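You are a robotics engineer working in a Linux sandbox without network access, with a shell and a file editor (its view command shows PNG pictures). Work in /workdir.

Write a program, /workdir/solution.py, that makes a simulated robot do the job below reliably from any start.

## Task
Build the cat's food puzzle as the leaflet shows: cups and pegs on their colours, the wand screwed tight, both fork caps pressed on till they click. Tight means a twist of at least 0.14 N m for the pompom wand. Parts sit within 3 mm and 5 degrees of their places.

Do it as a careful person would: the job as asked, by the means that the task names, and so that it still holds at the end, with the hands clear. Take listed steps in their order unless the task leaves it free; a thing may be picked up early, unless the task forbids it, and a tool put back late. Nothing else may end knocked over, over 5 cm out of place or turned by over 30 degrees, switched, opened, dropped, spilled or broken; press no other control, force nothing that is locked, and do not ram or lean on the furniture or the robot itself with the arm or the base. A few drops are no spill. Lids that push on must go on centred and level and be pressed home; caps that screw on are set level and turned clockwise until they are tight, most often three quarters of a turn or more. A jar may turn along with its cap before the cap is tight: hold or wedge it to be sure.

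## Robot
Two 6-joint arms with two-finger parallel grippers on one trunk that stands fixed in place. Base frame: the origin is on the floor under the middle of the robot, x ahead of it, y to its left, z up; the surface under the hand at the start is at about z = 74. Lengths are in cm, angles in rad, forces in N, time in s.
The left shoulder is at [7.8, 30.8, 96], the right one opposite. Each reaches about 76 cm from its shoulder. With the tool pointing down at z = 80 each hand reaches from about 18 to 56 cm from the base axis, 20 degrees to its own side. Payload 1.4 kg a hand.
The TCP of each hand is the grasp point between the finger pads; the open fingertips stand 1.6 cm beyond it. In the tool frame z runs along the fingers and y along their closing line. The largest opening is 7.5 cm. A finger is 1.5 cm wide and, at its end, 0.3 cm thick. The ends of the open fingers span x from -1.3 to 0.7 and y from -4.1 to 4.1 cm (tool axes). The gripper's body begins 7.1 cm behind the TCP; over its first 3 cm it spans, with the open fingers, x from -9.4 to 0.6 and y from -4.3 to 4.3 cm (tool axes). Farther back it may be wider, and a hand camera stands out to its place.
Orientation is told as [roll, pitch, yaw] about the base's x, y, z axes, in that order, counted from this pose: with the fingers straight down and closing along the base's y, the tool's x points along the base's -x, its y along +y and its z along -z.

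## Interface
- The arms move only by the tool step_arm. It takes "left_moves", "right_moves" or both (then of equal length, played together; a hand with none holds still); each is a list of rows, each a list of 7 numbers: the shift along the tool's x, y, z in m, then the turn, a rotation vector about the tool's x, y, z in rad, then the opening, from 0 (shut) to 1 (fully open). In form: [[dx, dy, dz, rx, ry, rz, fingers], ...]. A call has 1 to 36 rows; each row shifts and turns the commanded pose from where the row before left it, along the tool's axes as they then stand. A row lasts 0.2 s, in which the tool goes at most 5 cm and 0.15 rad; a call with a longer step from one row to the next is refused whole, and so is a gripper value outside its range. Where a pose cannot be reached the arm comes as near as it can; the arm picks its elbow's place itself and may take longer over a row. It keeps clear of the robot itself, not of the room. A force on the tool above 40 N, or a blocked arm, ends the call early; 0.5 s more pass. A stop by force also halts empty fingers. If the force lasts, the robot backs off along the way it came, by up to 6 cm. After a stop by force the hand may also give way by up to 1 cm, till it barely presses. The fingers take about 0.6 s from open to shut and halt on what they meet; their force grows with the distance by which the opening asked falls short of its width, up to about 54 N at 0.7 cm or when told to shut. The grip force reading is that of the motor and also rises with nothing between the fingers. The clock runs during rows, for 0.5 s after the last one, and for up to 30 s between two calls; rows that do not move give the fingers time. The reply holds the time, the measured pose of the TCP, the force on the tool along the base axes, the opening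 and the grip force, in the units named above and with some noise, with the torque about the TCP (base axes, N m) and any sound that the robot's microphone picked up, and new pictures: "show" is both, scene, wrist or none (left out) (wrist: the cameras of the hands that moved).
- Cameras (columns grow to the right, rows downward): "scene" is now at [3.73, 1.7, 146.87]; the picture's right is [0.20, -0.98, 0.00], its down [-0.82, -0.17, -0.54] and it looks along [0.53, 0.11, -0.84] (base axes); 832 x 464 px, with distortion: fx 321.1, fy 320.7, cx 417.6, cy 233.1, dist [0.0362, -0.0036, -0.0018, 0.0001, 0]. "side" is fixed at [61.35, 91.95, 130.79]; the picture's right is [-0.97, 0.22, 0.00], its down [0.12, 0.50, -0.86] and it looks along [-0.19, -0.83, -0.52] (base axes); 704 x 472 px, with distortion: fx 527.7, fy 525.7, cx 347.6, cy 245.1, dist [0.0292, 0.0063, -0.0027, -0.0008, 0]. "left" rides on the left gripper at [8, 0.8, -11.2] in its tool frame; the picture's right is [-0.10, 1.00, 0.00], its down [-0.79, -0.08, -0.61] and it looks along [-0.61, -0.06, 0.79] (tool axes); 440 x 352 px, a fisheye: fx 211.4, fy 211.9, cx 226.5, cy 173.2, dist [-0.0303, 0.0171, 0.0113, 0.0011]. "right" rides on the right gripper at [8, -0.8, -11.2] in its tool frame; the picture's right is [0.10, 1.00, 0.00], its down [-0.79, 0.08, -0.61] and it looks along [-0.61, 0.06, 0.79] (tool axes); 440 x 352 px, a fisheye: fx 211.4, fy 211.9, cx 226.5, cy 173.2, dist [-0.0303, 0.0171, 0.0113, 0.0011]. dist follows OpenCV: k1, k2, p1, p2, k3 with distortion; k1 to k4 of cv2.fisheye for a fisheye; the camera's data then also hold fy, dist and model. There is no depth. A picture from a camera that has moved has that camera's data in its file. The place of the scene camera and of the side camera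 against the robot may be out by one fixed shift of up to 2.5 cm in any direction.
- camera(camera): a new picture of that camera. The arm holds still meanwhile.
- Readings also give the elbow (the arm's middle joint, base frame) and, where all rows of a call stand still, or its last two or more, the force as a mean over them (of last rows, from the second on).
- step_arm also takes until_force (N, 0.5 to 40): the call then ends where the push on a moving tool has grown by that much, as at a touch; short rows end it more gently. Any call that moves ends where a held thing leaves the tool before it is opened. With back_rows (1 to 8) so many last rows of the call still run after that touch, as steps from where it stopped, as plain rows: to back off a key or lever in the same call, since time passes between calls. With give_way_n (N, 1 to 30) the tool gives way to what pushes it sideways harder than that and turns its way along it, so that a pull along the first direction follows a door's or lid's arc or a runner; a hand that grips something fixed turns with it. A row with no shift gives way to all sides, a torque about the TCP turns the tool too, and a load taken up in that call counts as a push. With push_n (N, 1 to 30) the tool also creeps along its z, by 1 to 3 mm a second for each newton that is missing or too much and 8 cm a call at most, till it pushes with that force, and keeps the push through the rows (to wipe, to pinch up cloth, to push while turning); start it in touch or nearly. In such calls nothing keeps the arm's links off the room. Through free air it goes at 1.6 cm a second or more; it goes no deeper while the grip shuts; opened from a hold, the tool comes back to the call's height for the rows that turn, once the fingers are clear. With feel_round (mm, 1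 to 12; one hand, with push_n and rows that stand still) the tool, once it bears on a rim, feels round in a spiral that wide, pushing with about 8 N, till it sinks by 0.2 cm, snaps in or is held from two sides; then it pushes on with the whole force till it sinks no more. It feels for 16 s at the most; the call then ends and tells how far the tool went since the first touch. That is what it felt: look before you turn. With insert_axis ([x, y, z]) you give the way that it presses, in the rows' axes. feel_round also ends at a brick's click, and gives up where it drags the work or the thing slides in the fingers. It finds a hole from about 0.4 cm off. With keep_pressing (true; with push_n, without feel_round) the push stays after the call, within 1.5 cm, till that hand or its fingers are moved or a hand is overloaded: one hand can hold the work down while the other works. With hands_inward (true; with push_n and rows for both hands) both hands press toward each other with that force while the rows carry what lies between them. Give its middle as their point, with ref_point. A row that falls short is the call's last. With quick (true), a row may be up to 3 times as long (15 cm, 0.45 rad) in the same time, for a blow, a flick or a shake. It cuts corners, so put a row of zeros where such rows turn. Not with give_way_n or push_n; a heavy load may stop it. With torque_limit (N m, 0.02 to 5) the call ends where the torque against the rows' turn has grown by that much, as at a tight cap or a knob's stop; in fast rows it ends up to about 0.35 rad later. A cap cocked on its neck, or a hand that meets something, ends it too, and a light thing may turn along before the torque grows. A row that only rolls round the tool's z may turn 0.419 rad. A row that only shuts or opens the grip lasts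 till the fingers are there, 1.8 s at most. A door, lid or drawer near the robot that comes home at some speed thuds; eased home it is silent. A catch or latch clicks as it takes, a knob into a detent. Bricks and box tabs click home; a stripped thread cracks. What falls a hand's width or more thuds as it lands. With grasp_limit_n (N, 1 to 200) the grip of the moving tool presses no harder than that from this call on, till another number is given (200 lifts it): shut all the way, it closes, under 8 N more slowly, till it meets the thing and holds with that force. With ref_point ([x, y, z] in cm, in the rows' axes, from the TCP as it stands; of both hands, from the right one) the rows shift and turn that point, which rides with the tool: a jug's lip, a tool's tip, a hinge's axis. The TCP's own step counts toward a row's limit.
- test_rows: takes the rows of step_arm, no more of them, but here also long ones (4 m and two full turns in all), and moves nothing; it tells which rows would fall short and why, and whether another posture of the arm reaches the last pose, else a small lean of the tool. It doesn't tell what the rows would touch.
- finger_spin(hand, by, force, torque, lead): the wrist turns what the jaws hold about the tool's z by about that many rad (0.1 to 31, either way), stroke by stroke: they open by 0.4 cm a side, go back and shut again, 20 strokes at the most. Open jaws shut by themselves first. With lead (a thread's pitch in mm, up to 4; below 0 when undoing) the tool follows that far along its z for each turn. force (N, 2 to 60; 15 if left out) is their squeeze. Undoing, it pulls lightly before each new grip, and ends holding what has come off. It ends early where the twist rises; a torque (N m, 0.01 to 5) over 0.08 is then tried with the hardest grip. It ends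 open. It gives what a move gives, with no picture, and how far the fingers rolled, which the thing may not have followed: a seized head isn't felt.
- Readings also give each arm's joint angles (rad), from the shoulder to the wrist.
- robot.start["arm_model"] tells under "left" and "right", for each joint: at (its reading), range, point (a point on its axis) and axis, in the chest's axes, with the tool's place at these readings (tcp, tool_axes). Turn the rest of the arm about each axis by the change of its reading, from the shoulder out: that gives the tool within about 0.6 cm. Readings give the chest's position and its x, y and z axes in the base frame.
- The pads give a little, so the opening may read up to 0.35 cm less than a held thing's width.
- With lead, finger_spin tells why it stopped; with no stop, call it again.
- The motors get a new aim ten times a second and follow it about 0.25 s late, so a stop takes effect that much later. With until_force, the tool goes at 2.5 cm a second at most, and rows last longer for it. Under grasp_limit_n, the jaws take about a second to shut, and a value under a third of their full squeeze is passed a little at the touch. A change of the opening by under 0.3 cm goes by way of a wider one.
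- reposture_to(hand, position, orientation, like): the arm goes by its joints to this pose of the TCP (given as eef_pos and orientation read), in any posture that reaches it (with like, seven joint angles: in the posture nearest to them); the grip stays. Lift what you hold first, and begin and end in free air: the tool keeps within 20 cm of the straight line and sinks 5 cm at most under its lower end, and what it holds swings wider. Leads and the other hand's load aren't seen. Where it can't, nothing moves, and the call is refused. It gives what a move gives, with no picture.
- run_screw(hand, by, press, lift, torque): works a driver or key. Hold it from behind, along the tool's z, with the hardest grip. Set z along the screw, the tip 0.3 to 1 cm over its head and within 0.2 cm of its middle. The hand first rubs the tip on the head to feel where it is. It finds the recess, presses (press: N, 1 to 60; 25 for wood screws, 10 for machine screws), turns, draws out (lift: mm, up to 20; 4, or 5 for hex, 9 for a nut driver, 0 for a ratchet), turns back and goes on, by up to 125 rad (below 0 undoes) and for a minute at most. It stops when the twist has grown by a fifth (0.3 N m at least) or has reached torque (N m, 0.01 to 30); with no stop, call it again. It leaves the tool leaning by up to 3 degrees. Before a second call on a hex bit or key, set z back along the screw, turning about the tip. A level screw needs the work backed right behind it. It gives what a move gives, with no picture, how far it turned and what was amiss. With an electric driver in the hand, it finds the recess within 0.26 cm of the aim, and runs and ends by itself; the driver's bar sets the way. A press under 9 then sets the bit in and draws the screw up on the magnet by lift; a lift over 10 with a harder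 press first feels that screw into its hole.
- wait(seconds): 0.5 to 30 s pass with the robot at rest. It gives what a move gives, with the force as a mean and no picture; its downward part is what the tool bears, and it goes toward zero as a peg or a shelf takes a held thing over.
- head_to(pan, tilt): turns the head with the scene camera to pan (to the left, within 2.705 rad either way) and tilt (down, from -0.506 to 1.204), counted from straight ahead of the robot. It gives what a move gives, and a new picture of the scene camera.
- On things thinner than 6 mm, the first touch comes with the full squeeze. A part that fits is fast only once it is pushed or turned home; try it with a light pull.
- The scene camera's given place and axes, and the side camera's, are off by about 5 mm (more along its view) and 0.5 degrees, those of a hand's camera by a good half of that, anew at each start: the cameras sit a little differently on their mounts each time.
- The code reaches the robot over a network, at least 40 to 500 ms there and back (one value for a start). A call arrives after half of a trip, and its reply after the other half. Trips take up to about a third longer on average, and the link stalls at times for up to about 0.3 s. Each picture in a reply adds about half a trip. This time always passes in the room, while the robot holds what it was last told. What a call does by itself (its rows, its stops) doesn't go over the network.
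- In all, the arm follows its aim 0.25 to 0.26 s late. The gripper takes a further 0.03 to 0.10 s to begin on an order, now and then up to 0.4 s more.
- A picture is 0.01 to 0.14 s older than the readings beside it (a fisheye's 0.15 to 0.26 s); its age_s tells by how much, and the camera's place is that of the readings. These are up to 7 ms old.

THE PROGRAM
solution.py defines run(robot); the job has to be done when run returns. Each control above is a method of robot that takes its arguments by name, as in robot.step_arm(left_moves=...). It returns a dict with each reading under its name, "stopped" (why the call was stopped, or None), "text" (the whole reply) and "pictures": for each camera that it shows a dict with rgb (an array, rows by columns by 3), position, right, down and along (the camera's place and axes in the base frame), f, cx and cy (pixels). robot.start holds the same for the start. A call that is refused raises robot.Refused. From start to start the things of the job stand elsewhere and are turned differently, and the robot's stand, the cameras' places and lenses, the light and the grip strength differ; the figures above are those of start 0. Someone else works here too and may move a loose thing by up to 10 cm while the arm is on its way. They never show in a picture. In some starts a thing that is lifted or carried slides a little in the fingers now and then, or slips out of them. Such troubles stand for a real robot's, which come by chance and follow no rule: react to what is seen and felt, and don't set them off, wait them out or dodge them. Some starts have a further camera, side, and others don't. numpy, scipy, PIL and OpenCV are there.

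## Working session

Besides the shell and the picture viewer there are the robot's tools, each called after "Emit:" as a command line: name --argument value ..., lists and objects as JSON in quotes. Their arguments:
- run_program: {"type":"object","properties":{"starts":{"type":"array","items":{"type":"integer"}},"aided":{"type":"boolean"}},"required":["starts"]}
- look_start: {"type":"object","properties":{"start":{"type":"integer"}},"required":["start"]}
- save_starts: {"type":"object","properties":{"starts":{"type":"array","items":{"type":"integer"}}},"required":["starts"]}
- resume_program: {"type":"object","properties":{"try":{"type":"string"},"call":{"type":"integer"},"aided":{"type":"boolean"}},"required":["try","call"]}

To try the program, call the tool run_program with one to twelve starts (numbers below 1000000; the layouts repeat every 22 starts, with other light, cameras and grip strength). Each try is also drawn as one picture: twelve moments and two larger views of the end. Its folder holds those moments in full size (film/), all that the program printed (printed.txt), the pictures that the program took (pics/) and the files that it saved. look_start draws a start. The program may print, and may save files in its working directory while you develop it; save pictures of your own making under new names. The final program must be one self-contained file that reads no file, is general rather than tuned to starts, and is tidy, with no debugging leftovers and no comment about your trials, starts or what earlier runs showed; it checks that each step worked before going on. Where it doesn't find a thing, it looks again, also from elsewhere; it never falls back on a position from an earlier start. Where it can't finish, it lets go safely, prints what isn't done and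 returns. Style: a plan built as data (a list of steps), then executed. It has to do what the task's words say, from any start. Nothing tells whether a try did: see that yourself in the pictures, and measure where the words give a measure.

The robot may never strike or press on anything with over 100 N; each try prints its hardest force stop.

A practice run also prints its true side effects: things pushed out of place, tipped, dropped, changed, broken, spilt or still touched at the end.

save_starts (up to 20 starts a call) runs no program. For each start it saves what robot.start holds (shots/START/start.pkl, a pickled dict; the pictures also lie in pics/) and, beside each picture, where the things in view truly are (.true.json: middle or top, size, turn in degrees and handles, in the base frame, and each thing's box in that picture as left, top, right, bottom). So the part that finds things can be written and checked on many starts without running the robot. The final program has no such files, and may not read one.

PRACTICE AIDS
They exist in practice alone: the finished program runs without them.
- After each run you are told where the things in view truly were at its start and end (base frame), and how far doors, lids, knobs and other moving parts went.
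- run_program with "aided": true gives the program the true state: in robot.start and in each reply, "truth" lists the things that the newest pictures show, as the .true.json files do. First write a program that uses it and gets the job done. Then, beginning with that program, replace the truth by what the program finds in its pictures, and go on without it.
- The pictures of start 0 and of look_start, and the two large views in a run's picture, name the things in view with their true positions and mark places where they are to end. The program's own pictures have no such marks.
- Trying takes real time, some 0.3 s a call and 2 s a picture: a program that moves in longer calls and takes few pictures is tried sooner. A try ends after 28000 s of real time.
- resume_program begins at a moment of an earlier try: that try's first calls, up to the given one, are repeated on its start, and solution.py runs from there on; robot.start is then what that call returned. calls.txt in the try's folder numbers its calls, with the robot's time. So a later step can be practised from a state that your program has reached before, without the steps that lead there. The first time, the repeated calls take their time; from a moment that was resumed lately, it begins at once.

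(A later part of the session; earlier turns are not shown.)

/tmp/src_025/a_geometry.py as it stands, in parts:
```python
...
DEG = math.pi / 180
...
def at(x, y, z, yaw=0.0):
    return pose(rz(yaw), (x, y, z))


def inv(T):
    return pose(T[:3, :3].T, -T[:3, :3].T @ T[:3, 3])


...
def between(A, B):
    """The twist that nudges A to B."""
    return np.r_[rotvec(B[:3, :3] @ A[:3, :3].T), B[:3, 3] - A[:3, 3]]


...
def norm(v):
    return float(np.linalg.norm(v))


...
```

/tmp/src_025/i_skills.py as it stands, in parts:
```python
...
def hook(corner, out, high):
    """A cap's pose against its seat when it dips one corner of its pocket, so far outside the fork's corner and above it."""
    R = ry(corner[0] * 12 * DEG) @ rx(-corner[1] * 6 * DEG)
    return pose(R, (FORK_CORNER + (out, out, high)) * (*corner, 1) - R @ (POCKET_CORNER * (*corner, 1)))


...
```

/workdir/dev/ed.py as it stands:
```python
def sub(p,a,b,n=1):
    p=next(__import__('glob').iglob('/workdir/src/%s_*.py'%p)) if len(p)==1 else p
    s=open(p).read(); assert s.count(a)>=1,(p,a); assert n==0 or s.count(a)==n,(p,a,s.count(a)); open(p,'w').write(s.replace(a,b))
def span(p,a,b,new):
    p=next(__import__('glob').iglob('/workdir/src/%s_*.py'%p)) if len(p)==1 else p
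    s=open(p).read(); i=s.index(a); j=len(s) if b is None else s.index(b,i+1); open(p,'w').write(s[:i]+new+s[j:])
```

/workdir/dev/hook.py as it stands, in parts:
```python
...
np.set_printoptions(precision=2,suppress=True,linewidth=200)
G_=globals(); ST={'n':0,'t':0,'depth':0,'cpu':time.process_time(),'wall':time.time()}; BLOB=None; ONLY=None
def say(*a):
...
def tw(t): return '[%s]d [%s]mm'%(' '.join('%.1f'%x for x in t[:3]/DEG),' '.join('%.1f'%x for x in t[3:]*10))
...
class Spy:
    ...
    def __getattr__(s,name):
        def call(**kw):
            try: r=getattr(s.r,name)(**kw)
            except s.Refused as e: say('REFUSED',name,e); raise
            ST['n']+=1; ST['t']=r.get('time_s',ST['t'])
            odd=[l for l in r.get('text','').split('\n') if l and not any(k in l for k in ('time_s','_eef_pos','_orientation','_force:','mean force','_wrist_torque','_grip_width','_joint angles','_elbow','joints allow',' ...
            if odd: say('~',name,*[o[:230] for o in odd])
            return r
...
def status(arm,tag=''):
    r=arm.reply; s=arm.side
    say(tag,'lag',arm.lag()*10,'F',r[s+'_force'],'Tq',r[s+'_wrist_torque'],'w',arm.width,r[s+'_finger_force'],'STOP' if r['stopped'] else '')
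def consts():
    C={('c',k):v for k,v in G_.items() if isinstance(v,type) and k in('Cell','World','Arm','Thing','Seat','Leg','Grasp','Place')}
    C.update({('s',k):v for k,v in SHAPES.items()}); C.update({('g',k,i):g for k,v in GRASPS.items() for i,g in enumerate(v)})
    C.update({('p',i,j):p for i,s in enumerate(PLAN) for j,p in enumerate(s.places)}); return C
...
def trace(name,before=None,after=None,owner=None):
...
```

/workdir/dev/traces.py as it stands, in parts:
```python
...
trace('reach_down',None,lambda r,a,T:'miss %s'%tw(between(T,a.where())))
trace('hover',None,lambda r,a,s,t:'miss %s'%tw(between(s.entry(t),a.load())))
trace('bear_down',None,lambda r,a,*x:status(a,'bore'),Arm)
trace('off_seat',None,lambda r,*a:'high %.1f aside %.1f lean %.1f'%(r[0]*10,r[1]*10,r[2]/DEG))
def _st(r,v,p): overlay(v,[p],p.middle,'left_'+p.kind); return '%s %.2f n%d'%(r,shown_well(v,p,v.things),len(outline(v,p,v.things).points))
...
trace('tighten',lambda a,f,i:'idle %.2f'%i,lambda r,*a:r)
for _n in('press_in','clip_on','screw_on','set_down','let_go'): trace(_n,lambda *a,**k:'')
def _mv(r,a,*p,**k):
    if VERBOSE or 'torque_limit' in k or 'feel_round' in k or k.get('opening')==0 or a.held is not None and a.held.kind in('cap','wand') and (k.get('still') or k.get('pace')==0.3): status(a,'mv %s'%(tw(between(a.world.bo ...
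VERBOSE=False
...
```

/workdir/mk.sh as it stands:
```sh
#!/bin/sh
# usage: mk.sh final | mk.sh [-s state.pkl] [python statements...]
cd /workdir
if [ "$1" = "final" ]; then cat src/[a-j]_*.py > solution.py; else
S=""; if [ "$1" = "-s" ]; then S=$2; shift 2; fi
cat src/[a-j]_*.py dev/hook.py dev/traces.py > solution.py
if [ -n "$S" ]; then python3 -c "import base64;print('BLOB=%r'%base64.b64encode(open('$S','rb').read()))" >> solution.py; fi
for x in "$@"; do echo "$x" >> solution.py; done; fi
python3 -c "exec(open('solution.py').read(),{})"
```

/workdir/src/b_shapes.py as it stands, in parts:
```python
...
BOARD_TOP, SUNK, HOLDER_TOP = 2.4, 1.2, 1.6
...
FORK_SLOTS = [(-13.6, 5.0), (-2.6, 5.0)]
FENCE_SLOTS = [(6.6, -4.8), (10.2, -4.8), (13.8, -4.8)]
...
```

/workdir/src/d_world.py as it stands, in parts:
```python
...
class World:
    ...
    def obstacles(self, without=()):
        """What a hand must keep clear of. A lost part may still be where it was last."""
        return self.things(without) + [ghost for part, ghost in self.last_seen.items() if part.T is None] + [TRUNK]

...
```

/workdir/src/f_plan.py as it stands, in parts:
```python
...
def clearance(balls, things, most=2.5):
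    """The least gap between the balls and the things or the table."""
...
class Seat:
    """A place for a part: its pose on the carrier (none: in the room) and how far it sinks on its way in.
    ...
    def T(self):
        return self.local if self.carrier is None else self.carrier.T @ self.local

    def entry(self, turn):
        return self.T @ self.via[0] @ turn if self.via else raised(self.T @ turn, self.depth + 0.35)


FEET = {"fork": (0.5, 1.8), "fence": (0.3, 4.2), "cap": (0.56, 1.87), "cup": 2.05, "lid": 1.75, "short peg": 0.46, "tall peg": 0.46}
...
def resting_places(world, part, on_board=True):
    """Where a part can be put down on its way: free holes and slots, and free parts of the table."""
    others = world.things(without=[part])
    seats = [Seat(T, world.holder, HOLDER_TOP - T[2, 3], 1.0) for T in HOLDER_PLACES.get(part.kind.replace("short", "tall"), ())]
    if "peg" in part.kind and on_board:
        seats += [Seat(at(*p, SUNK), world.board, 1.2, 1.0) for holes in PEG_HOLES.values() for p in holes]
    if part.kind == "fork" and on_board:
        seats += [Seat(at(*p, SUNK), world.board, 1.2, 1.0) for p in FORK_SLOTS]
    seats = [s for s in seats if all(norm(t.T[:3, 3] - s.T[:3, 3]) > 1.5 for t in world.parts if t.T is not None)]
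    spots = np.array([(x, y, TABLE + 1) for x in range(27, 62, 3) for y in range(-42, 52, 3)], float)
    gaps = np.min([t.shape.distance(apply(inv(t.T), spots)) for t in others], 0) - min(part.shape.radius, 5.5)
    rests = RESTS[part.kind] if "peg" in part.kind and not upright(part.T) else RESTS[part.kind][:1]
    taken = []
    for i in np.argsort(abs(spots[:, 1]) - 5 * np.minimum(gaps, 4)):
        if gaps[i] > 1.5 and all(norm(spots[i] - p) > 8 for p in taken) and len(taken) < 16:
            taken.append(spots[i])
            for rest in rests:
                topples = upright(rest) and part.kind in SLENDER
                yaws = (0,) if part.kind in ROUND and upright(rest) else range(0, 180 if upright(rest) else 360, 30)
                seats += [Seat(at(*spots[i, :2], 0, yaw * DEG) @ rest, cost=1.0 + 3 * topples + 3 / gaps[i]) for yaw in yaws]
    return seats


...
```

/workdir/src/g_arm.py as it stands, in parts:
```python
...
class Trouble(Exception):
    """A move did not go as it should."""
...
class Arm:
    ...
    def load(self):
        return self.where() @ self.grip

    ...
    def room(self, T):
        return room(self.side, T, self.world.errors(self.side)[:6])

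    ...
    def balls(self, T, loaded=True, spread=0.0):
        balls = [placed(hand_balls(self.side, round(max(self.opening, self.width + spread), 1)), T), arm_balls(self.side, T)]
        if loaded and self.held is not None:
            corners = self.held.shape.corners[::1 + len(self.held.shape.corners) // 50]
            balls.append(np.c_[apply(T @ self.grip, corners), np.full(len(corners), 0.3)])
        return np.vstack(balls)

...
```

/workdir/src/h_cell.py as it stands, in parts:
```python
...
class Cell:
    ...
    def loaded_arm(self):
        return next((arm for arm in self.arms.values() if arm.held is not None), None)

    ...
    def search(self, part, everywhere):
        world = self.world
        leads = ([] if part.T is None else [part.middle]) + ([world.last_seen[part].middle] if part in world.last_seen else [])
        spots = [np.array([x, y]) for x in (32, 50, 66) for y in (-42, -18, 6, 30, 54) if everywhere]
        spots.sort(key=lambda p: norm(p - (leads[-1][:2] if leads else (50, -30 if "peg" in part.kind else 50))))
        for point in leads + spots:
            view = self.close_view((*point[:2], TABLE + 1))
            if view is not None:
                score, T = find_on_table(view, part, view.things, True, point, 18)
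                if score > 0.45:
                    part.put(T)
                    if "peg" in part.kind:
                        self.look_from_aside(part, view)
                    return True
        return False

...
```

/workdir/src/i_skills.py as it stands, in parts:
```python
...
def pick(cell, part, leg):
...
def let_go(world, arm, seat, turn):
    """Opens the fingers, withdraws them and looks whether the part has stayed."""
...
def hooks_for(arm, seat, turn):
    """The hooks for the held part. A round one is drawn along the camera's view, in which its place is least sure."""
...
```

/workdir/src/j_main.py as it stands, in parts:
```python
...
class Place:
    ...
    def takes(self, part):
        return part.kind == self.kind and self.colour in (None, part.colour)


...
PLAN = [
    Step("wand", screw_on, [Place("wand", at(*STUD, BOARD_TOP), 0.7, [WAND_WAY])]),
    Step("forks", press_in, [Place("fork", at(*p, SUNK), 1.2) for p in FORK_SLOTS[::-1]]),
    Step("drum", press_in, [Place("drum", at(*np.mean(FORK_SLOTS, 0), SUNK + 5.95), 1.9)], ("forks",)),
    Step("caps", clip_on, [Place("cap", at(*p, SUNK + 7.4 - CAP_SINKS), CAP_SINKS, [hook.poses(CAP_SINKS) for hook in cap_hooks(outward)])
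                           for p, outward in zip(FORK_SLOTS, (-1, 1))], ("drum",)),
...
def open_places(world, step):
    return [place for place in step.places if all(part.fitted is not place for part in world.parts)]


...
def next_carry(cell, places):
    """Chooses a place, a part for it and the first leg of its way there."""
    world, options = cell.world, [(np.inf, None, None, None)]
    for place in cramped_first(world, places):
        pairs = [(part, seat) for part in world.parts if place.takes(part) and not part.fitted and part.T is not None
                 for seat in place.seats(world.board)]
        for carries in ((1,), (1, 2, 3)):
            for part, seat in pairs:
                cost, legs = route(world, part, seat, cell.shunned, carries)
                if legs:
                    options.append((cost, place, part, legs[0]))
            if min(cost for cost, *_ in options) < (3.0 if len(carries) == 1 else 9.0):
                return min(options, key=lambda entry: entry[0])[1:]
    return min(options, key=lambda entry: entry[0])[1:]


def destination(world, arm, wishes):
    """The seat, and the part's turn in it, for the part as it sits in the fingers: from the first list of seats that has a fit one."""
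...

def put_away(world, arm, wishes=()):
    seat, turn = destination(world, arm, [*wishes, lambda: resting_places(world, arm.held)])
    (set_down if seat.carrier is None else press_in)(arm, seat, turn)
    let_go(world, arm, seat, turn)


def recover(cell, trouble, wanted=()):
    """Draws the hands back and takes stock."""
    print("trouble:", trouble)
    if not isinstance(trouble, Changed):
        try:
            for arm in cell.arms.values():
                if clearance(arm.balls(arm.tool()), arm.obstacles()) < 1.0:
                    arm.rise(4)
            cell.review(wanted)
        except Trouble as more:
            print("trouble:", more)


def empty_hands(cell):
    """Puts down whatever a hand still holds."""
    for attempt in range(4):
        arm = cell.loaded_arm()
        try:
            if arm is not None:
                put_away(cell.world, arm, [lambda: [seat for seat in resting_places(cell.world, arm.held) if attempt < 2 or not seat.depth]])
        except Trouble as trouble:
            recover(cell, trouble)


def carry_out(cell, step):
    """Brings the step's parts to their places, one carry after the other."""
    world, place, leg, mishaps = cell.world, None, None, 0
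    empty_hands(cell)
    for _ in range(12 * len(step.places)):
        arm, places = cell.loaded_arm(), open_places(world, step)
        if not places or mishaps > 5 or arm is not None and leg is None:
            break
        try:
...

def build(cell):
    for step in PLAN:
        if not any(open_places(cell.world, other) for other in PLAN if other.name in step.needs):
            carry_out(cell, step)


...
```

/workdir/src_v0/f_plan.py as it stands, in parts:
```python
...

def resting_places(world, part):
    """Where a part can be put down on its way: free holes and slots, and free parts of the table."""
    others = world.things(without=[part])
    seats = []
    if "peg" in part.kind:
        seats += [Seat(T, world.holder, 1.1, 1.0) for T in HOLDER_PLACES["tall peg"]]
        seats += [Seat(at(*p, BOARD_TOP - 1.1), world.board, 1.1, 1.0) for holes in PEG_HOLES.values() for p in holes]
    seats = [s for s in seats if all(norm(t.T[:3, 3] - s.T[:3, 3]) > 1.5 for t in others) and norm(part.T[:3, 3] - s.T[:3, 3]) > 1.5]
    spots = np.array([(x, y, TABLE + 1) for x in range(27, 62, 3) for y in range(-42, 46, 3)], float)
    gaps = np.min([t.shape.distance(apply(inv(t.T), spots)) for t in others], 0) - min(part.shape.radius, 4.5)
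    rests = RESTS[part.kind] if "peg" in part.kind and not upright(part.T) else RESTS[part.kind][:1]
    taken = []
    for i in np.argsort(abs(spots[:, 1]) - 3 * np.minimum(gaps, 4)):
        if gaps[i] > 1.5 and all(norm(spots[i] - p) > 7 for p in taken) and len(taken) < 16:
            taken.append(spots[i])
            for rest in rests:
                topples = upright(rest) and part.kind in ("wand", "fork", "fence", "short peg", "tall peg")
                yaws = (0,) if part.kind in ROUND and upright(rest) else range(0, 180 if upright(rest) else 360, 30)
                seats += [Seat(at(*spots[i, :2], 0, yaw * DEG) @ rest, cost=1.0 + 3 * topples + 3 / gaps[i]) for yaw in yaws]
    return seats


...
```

```bash
cd /workdir && sed -n '75,204p' src/b_shapes.py; grep -n "^def \|^class " src/a_geometry.py src/c_vision.py | cut -d: -f3-
```

```text
    rows = []
    for a, b in zip(corners, np.roll(corners, -1, 0)):
        n, t = max(1, round(norm(b - a) / 0.3)), unit(b - a)
        rows += [(*(a + (b - a) * (i + 0.5) / n), z, *t, 0, t[1], -t[0], 0, *COLOURS[inside], *COLOURS[outside]) for i in range(n)]
    return rows


def disc(x, y, r):
    n = max(12, round(r * 24))
    return circle(r / math.cos(math.pi / n), n) + (x, y)


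def oblong(x, y, dx, dy):
    return np.array([(x - dx, y - dy), (x + dx, y - dy), (x + dx, y + dy), (x - dx, y + dy)])


class Shape:
    """Convex solids that make up a thing, and patches on top of the first: each an outline, its colour and the one round it, if it is sharp."""

    def __init__(self, solids, patches=()):
        self.solids, self.patches, self.top = solids, patches, solids[0].corners[:, 2].max()
        self.markings = np.reshape([row for p in patches if p[2] for row in border(p[0], self.top, *p[1:])], (-1, 15))
        self.paint = np.zeros((640, 640, 3), np.uint8) if patches else None
        for corners, colour, _ in patches:
            cv2.fillConvexPoly(self.paint, np.int32(np.round(20 * corners + 320)), COLOURS[colour])
        self.corners = np.concatenate([s.corners for s in solids])
        self.middle = (self.corners.min(0) + self.corners.max(0)) / 2
        self.radius = np.linalg.norm(self.corners - self.middle, axis=1).max()

    def edges(self, eye):
        parts = [np.c_[np.hstack(rim), np.zeros((len(rim[0]), 3))] for rim in (s.silhouette(eye) for s in self.solids)]
        m = self.markings[self.markings[:, 2] < eye[2]]
        rows = np.concatenate(parts + [np.c_[m[:, :9], tone(m[:, 9:12]) - tone(m[:, 12:])]])
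        return rows[:, :3], rows[:, 3:6], rows[:, 6:9], rows[:, 9:]

    def painted(self, points, colours):
        """The colours of points on the thing, with the patches laid over."""
        x, y = np.int32(np.clip(np.round(20 * points[:, :2] + 320), 0, 639)).T
        paint = self.paint[y, x]
        return np.where((paint.any(1) & (abs(points[:, 2] - self.top) < 0.01))[:, None], paint, colours)

    def distance(self, points):
        return np.min([s.distance(points) for s in self.solids], 0)


@dataclass(eq=False)
class Thing:
    """Something in the room. A vague thing only hides and hinders: its shape is a rough one.

    A thing with a carrier (the board or the holder) stands at the pose local on it and moves with it."""
    kind: str
    shape: Shape
    colour: str
    T: np.ndarray = None
    vague: bool = False
    carrier: object = None
    local: np.ndarray = None
    fitted: object = None

    @property
    def middle(self):
        return apply(self.T, self.shape.middle)

    def put(self, T, carrier=None):
        self.T, self.carrier, self.local = T, carrier, None if carrier is None else inv(carrier.T) @ T


BOARD_TOP, SUNK, HOLDER_TOP = 2.4, 1.2, 1.6
STUD = (1.6, 0.2)
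FORK_SLOTS = [(-13.6, 5.0), (-2.6, 5.0)]
FENCE_SLOTS = [(6.6, -4.8), (10.2, -4.8), (13.8, -4.8)]
PEG_HOLES = {"green": [(7.0, 3.6), (11.4, 3.6)], "orange": [(4.8, 8.0), (9.2, 8.0), (13.6, 8.0)]}
CUP_WELLS = {"red": (-12.2, -6.6), "yellow": (-6.2, -6.6), "blue": (-0.2, -6.6)}
HOLDER_PLACES = {
    "fence": [at(u, -5, 0.4) for u in (-9.5, -5.5, -1.5)],
    "fork": [at(u, -5, 0.4) for u in (3.5, 8.5)],
    "tall peg": [at(u, v, 0.4) for u, v in ((-9.5, 3.5), (-0.3, 3.5), (-7.2, 8), (-4.9, 3.5), (-2.6, 8))],
    "wand": [at(7, 4.4, 0.4)],
}


def board_shape():
    patches = [patch for colour, p in CUP_WELLS.items() for patch in ((disc(*p, 2.8), colour + " ring", "wood"), (disc(*p, 2.15), "edge", None))]
    patches += [(oblong(*p, 0.51, 1.81), "hole", "wood") for p in FORK_SLOTS] + [(oblong(*p, 0.32, 4.22), "hole", "wood") for p in FENCE_SLOTS]
    for colour, holes in PEG_HOLES.items():
        for p in holes:
            patches += [(disc(*p, 1.2), colour + " ring", "wood"), (disc(*p, 0.46), "hole", "wood")]
    return Shape([box(16, 10.5, (0, BOARD_TOP), spacing=0.5)], patches)


def peg_shape(height):
    return Shape([lathe([(0.37, 0), (0.46, 0.15), (0.46, 1.25)], n=24), lathe([(0.78, 1.25), (0.78, height - 0.26), (0.54, height)])])


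def finger_shape(s):
    cuts = [(1.4, -0.42, 0.25), (0.8, -1.0, 0.41), (-0.5, -2.06, 0.56), (-2.5, -3.1, 1.23), (-4.4, -5.8, 2.08)]
    rings = [[(x, s * y, z) for x in (back, 0.6) for y in (0, thick)] for z, back, thick in cuts]
    return Shape([Solid(a + b) for a, b in zip(rings, rings[1:])])


LEVEL_AXIS = pose(ry(math.pi / 2) @ rz(math.pi / 6))
SHAPES = {
    "board": board_shape(),
    "holder": Shape([box(12, 10.5, (0, HOLDER_TOP), spacing=0.4)],
                    [(disc(*T[:2, 3], 0.5), "pit", "dark") for T in HOLDER_PLACES["tall peg"][3:]]),
    "leaflet": Shape([Solid([(x, y, z) for y in (-21, 21) for x, z in ((0, 0), (15, 26), (19, 0))], spacing=0.7)]),
    "wand": Shape([lathe([(1.32, 0), (1.32, 2.35), (1.17, 2.5)], "black"), lathe([(0.41, 2.5), (0.41, 10.3)], n=24), ball(1.36, 11.5, "pink")]),
    "fork": Shape([box(0.5, 1.8, (0, 5.55))]
                  + [slab([(s * 1.8, 5), (s * 1.8, 7.4), (s * 0.67, 7.4), (s * 0.48, 7), (s * 0.48, 5)], 0.5) for s in (-1, 1)]),
    "drum": Shape([lathe([(2.45, -4.2), (2.45, 4.2)], n=6, T=LEVEL_AXIS), lathe([(0.4, -6.25), (0.4, 6.25)], "steel", 16, LEVEL_AXIS)]),
    "cap": Shape([box(0.78, 2.08, (0, 1.5))]),
    "short peg": peg_shape(4.5),
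    "tall peg": peg_shape(6.7),
    "fence": Shape([box(0.3, 4.2, (0, 3.7))]
                   + [slab([(max(y - 1.4, -4.2), 3.7), (min(y + 1.4, 4.2), 3.7), (y, 4.4)], 0.3) for y in (-4.2, -1.4, 1.4, 4.2)]),
    "cup": Shape([lathe([(1.82, 0), (2.02, 0.2), (2.05, 2.92), (1.98, 3.0)], n=48)]),
    "lid": Shape([lathe([(1.56, 0), (1.76, 0.3), (1.76, 0.7)]), lathe([(2.24, 0.7), (2.24, 1.04)], n=48),
                  lathe([(0.7, 1.04), (0.7, 2.2)], n=24), lathe([(0.7, 2.16), (0.9, 2.67), (0.7, 2.91)], n=24)]),
}
FINGERS = {s: finger_shape(s) for s in (-1, 1)}
PALM = Shape([box((-9.4, 0.7), 7.2, (-9.5, -4.3)), box((-7.3, -1.5), 2.9, (-20, -9))])
TRUNK = Thing("trunk", Shape([box((-20, 16.5), 44, (TABLE, 85.6), spacing=9)]
                             + [lathe([(7.6, 85), (7.6, 102)], n=12, T=at(6, 30 * s, 0)) for s in (-1, 1)]), "robot", np.eye(4), True)


def gripper(tool, width, vague=True):
    """The fingers and the palm, as things that show in the hand's own camera."""
    return [Thing("finger", FINGERS[s], "robot", tool @ at(0, s * width / 2, 0), vague) for s in (-1, 1)] + [Thing("palm", PALM, "robot", tool, True)]


def rot(v):
def rotvec(R):
def rx(a):
def ry(a):
def rz(a):
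def pose(R=None, p=(0, 0, 0)):
def at(x, y, z, yaw=0.0):
def inv(T):
def apply(T, points):
def shifted(T, d):
def raised(T, h):
def nudged(T, twist):
def between(A, B):
def turned(T, v, about):
def norm(v):
def unit(v):
def wrap(a):
def heading(T):
def angle(u, v):
def aligning(u, v):
def tool_axes(yaw, tilt=0.0):
def arm_base(side):
def forward(side, q):
def joints(side, T):
def room(side, T, offsets):
class View:
def tone(rgb):
def cast(eye, rays, things, swell=0.0):
class Outline:
def outline(view, thing, things):
def likeness(seen, wanted):
def match(view, line, reach):
def seek(view, line, about, spread, tries=1500, rounds=4):
def levers(view, line, about):
def trust(view, line, reach):
def fit(views, thing, things, freedom, reaches=(6, 4, 2.5, 2)):
def support(view, thing, things):
def shown_well(view, thing, things):
```

```bash
cd /workdir && cat dev/ed.py dev/stats.py lg && python3 - <<'E'
import re
p='dev/traces.py'; s=open(p).read()
s=s.replace("""trace('hover',None,lambda r,a,s,t:'miss %s'%tw(between(s.entry(t),a.load())))
trace('bear_down',None,lambda r,a,*x:status(a,'bore'),Arm)
""","""trace('hover',None,lambda r,a,s,e:'miss %s'%tw(between(e(),a.load())))
def _rel(a):
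    s,t=ST.get('seat',(None,None))
    if s is None or a.held is None: return ''
    m=between(s.T@t,a.load()); R=s.T[:3,:3]; return tw(np.r_[R.T@m[:3],R.T@m[3:]])
def _seat(a,s,t,*x):
    ST['seat']=(s,t); T=s.T@t@inv(a.grip); v=s.T[:3,:3].T@(T@a.camera)[:3,2]
    return 'tilt %.0f view %.2f %.2f room %.1f gap %.1f'%(math.acos(-T[2,2])/DEG,v[0],v[1],a.room(T),clearance(a.balls(T,False),a.obstacles()))
trace('bear',None,lambda r,a,*x,**k:status(a,'bear '+_rel(a)),Arm)
trace('hook_in',lambda a,s,t,h:'pull %s'%h.pull[:2])
trace('sink_straight',lambda *a:'',lambda r,*a:r)
_ss=sink_straight; HOOKY=0.0; _rng=np.random.default_rng(int(time.time()*1000)%100000)
def sink_straight(a,s,t):
    if ST.pop('fresh',False) and a.held.kind in FEET and _rng.random()<HOOKY and hooks_for(a,s,t): return False
    return _ss(a,s,t)
""")
s=s.replace("for _n in('press_in','clip_on','screw_on','set_down','let_go'): trace(_n,lambda *a,**k:'')",
"for _n in('press_in','clip_on','set_down'): trace(_n,lambda *a,**k:(ST.update(fresh=True),_seat(*a))[1])\nfor _n in('screw_on','let_go'): trace(_n,lambda *a,**k:'')")
s=s.replace("""or 'feel_round' in k or k.get('opening')==0 or a.held is not None and a.held.kind in('cap','wand') and (k.get('still') or k.get('pace')==0.3): status(a,'mv %s'%(tw(between(a.world.board.T,a.load()))[-22:] if a.held is not None and a.held.kind=='cap' else ''))""",
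"""or k.get('opening')==0 or a.held is not None and a.held.kind=='wand' and k.get('still'): status(a,'mv')""")
open(p,'w').write(s)
p='dev/hook.py'; s=open(p).read()
s=s.replace("""            try: r=getattr(s.r,name)(**kw)
""","""            if time.time()-ST['wall']>CAP: raise TimeoutError('wall cap')
            try: r=getattr(s.r,name)(**kw)
""").replace("BLOB=None; ONLY=None","BLOB=None; ONLY=None; CAP=2700").replace("'Grasp','Place')","'Grasp','Place','Hook')")
open(p,'w').write(s)
E
./mk.sh 'HOOKY=0.5' && echo ok
```

```text
def sub(p,a,b,n=1):
    p=next(__import__('glob').iglob('/workdir/src/%s_*.py'%p)) if len(p)==1 else p
    s=open(p).read(); assert s.count(a)>=1,(p,a); assert n==0 or s.count(a)==n,(p,a,s.count(a)); open(p,'w').write(s.replace(a,b))
def span(p,a,b,new):
    p=next(__import__('glob').iglob('/workdir/src/%s_*.py'%p)) if len(p)==1 else p
    s=open(p).read(); i=s.index(a); j=len(s) if b is None else s.index(b,i+1); open(p,'w').write(s[:i]+new+s[j:])
import sys,re,glob
for d in sorted(glob.glob('/workdir/runs/0%s_start*'%sys.argv[1]),key=lambda d:int(d.split('start')[1])):
    out=[]; 
    for l in open(d+'/say.txt'):
        m=re.search(r'^ *(\d+) +(\d+)s .*= next_carry (\w+) ([\w ]+) at .* (left|right) g\d+ (t\d+) w[\d.]+ -> (\w+)',l)
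        if m: out.append('\n  %s %ss %s %s%s>%s'%(m[1],m[2],m[4],m[5][0],m[6][1:],m[7][0]) if len(sys.argv)>2 else ' | %s %s %s%s%s'%(m[1],m[4].replace('short ','s').replace('tall ','t'),m[5][0],m[6][1:],'' if m[7]=='board' else '>'+m[7][0].upper()))
        m=re.search(r'off_seat high (\S+) aside (\S+)',l)
        if m: out.append(' %s%.0f/%.0f'%('f' if feel else '',float(m[1]),float(m[2])))
        if 'first touch' in l: feel=True
        if '= hover' in l: feel=False
        if 'heard: snap' in l: out.append(' SNAP')
        if 'thud' in l: out.append(' THUD')
        if 'out of reach' in l and out[-1:]!=[' R']: out.append(' R')
        m=re.search(r'!!!! (\w+): the (.*)',l)
        if m: out.append(' !'+''.join(w[0] for w in m[2].split()))
    print(d.split('_')[-1],''.join(out),'\n')
#!/bin/sh
# lg run start from to [grep -v pattern]
awk -v a=$3 -v b=$4 '$1+0>=a && $1+0<=b && $2~/s$/' /workdir/runs/0$1_start$2/say.txt | grep -v 'stops so far' | grep -Ev "${5:-zzzz}" | sed -E 's/ +[0-9]+s +/ /; s/  +/ /g; s/\[ /[/g; s/, / /g' | cut -c1-${W:-170}
ok
```

```bash
cd /workdir && python3 - <<'E'
import sys; sys.path.insert(0,'dev')
from ed import *
span('j','def carry_out(cell, step):','def build(cell):','''def deliver(cell, step, place, leg):
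    """Fastens the held part in its place. If the grasp isn't meant or fit for that, puts the part down to be grasped anew."""
    world, arm = cell.world, cell.arms[leg.side]
    part, seats = arm.held, place.seats(world.board) if leg.seat.local is place.local else [leg.seat]
    seat, turn = destination(world, arm, [lambda: seats, lambda: resting_places(world, part)])
    (step.fasten if seat.local is place.local else set_down if seat.carrier is None else press_in)(arm, seat, turn)
    let_go(world, arm, seat, turn)
    if seat.local is place.local:
        part.fitted, cell.shunned = place, []


def carry_out(cell, step):
    """Brings the step's parts to their places, one carry after the other."""
    world, mishaps = cell.world, 0
    for _ in range(6 * len(step.places)):
        empty_hands(cell)
        places = open_places(world, step)
        if not places or mishaps > 7 or cell.loaded_arm():
            break
        place, part, leg = next_carry(cell, places)
        try:
            if leg is None:
                mishaps += 2
                raise Trouble(f"no way to get at a part for the {step.name}")
            pick(cell, part, leg)
            for _ in range(4):
                with contextlib.suppress(Changed):
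                    deliver(cell, step, place, leg)
                    break
            mishaps = 0 if part.fitted else mishaps
        except Trouble as trouble:
            mishaps += 1
            if cell.loaded_arm():
                cell.shunned.append((leg.side, leg.grasp))
            recover(cell, trouble, {place.kind for place in places})
    empty_hands(cell)


''')
span('j','def put_away(','def recover(','')
span('j','def empty_hands(','def deliver(','''def empty_hands(cell):
    """Puts down whatever a hand still holds."""
    for attempt in range(5):
        world, arm = cell.world, cell.loaded_arm()
        try:
            if arm is not None:
                seats = resting_places(world, arm.held)
                seat, turn = destination(world, arm, [lambda: [seat for seat in seats if attempt < 3 or not seat.depth], lambda: seats])
                (set_down if seat.carrier is None else press_in)(arm, seat, turn)
                let_go(world, arm, seat, turn)
        except Trouble as trouble:
            recover(cell, trouble)


''')
sub('f','''    if part.kind == "fork" and on_board:
        seats += [Seat(at(*p, SUNK), world.board, 1.2, 1.0) for p in FORK_SLOTS]
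''','''    if part.kind in ("fork", "fence") and on_board:
        seats += [Seat(at(*p, SUNK), world.board, 1.2, 1.0) for p in (FORK_SLOTS if part.kind == "fork" else FENCE_SLOTS)]
''')
E
head -22 src/a_geometry.py; grep -n "on_board" src/*.py
```

```text
"""Builds the cat's food puzzle with two arms, a head camera and two hand cameras.

Lengths are in cm and angles in rad. A pose is a 4 x 4 matrix in the base frame.
"""
import functools
import itertools
import math
from dataclasses import dataclass, field

import cv2
import numpy as np
from scipy.linalg import block_diag
from scipy.ndimage import gaussian_filter1d
from scipy.spatial import ConvexHull
from scipy.spatial.transform import Rotation

# ----------------------------------------------------------------------------- geometry

DEG = math.pi / 180
UP = np.array([0.0, 0.0, 1.0])
DOWN = np.diag([-1.0, 1.0, -1.0])

src/f_plan.py:201:def resting_places(world, part, on_board=True):
src/f_plan.py:205:    if "peg" in part.kind and on_board:
src/f_plan.py:207:    if part.kind in ("fork", "fence") and on_board:
src/f_plan.py:233:def route(world, part, goal, shunned=(), carries=(1, 2, 3), on_board=True):
src/f_plan.py:243:            seats += resting_places(world, part, on_board)
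```

```bash
cd /workdir && python3 - <<'E'
import sys; sys.path.insert(0,'dev')
from ed import *
sub('a','import functools\n','import contextlib\nimport functools\n')
sub('f','def resting_places(world, part, on_board=True):','def resting_places(world, part):')
sub('f','''    if "peg" in part.kind and on_board:''','''    if "peg" in part.kind:''')
sub('f','''in ("fork", "fence") and on_board:''','''in ("fork", "fence"):''')
sub('f',', on_board=True):','):')
sub('f','resting_places(world, part, on_board)','resting_places(world, part)')
sub('f','''    seats = [s for s in seats if all(norm(t.T[:3, 3] - s.T[:3, 3]) > 1.5 for t in world.parts if t.T is not None)]
''','''    seats = [seat for seat in seats if is_free(world, seat)]
''')
sub('f','def resting_places(','''def is_free(world, seat):
    return all(norm((part.T - seat.T)[:3, 3]) > 1.0 for part in world.parts if part.T is not None)


def resting_places(''')
sub('j','''                 for seat in place.seats(world.board)]
        for carries''','''                 for seat in place.seats(world.board) if is_free(world, seat)]
        for carries''')
sub('j','def recover(','''def put_down(world, arm, seats):
    """Brings the held part to one of the seats, or else to a resting place. In a place of the plan, it is fastened."""
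    part = arm.held
    seat, turn = destination(world, arm, [lambda: seats, lambda: resting_places(world, part)])
    place, skill = next(((place, step.fasten) for step in PLAN for place in step.places
                         if place.takes(part) and np.array_equal(place.local, seat.local)), (None, press_in if seat.depth else set_down))
    skill(arm, seat, turn)
    let_go(world, arm, seat, turn)
    part.fitted = place


def recover(''')
span('j','def empty_hands(','def carry_out(','''def empty_hands(cell):
    """Puts down whatever a hand still holds, at last on the table."""
    for attempt in range(5):
        world, arm = cell.world, cell.loaded_arm()
        try:
            if arm is not None:
                put_down(world, arm, [seat for seat in resting_places(world, arm.held) if attempt < 3 or not seat.depth])
        except Trouble as trouble:
            recover(cell, trouble)


''')
sub('j','''                    deliver(cell, step, place, leg)
                    break
            mishaps = 0 if part.fitted else mishaps
''','''                    put_down(world, cell.arms[leg.side], place.seats(world.board) if leg.seat.local is place.local else [leg.seat])
                    break
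            if part.fitted:
                mishaps, cell.shunned = 0, []
''')
s=open('dev/stats.py').read().replace("if 'first touch' in l: feel=True","if ' hook_in pull' in l: feel=True").replace("if '= hover' in l: feel=False","if re.search(r's +sink_straight',l): feel=False\n        if '= sink_straight False' in l: out.append(' x')").replace("'f' if feel","'h' if feel").replace("out=[]; ","out=[]; feel=False")
open('dev/stats.py','w').write(s)
E
./mk.sh 'HOOKY=0.5' 'CAP=2900'
```

```text
(no output)
```

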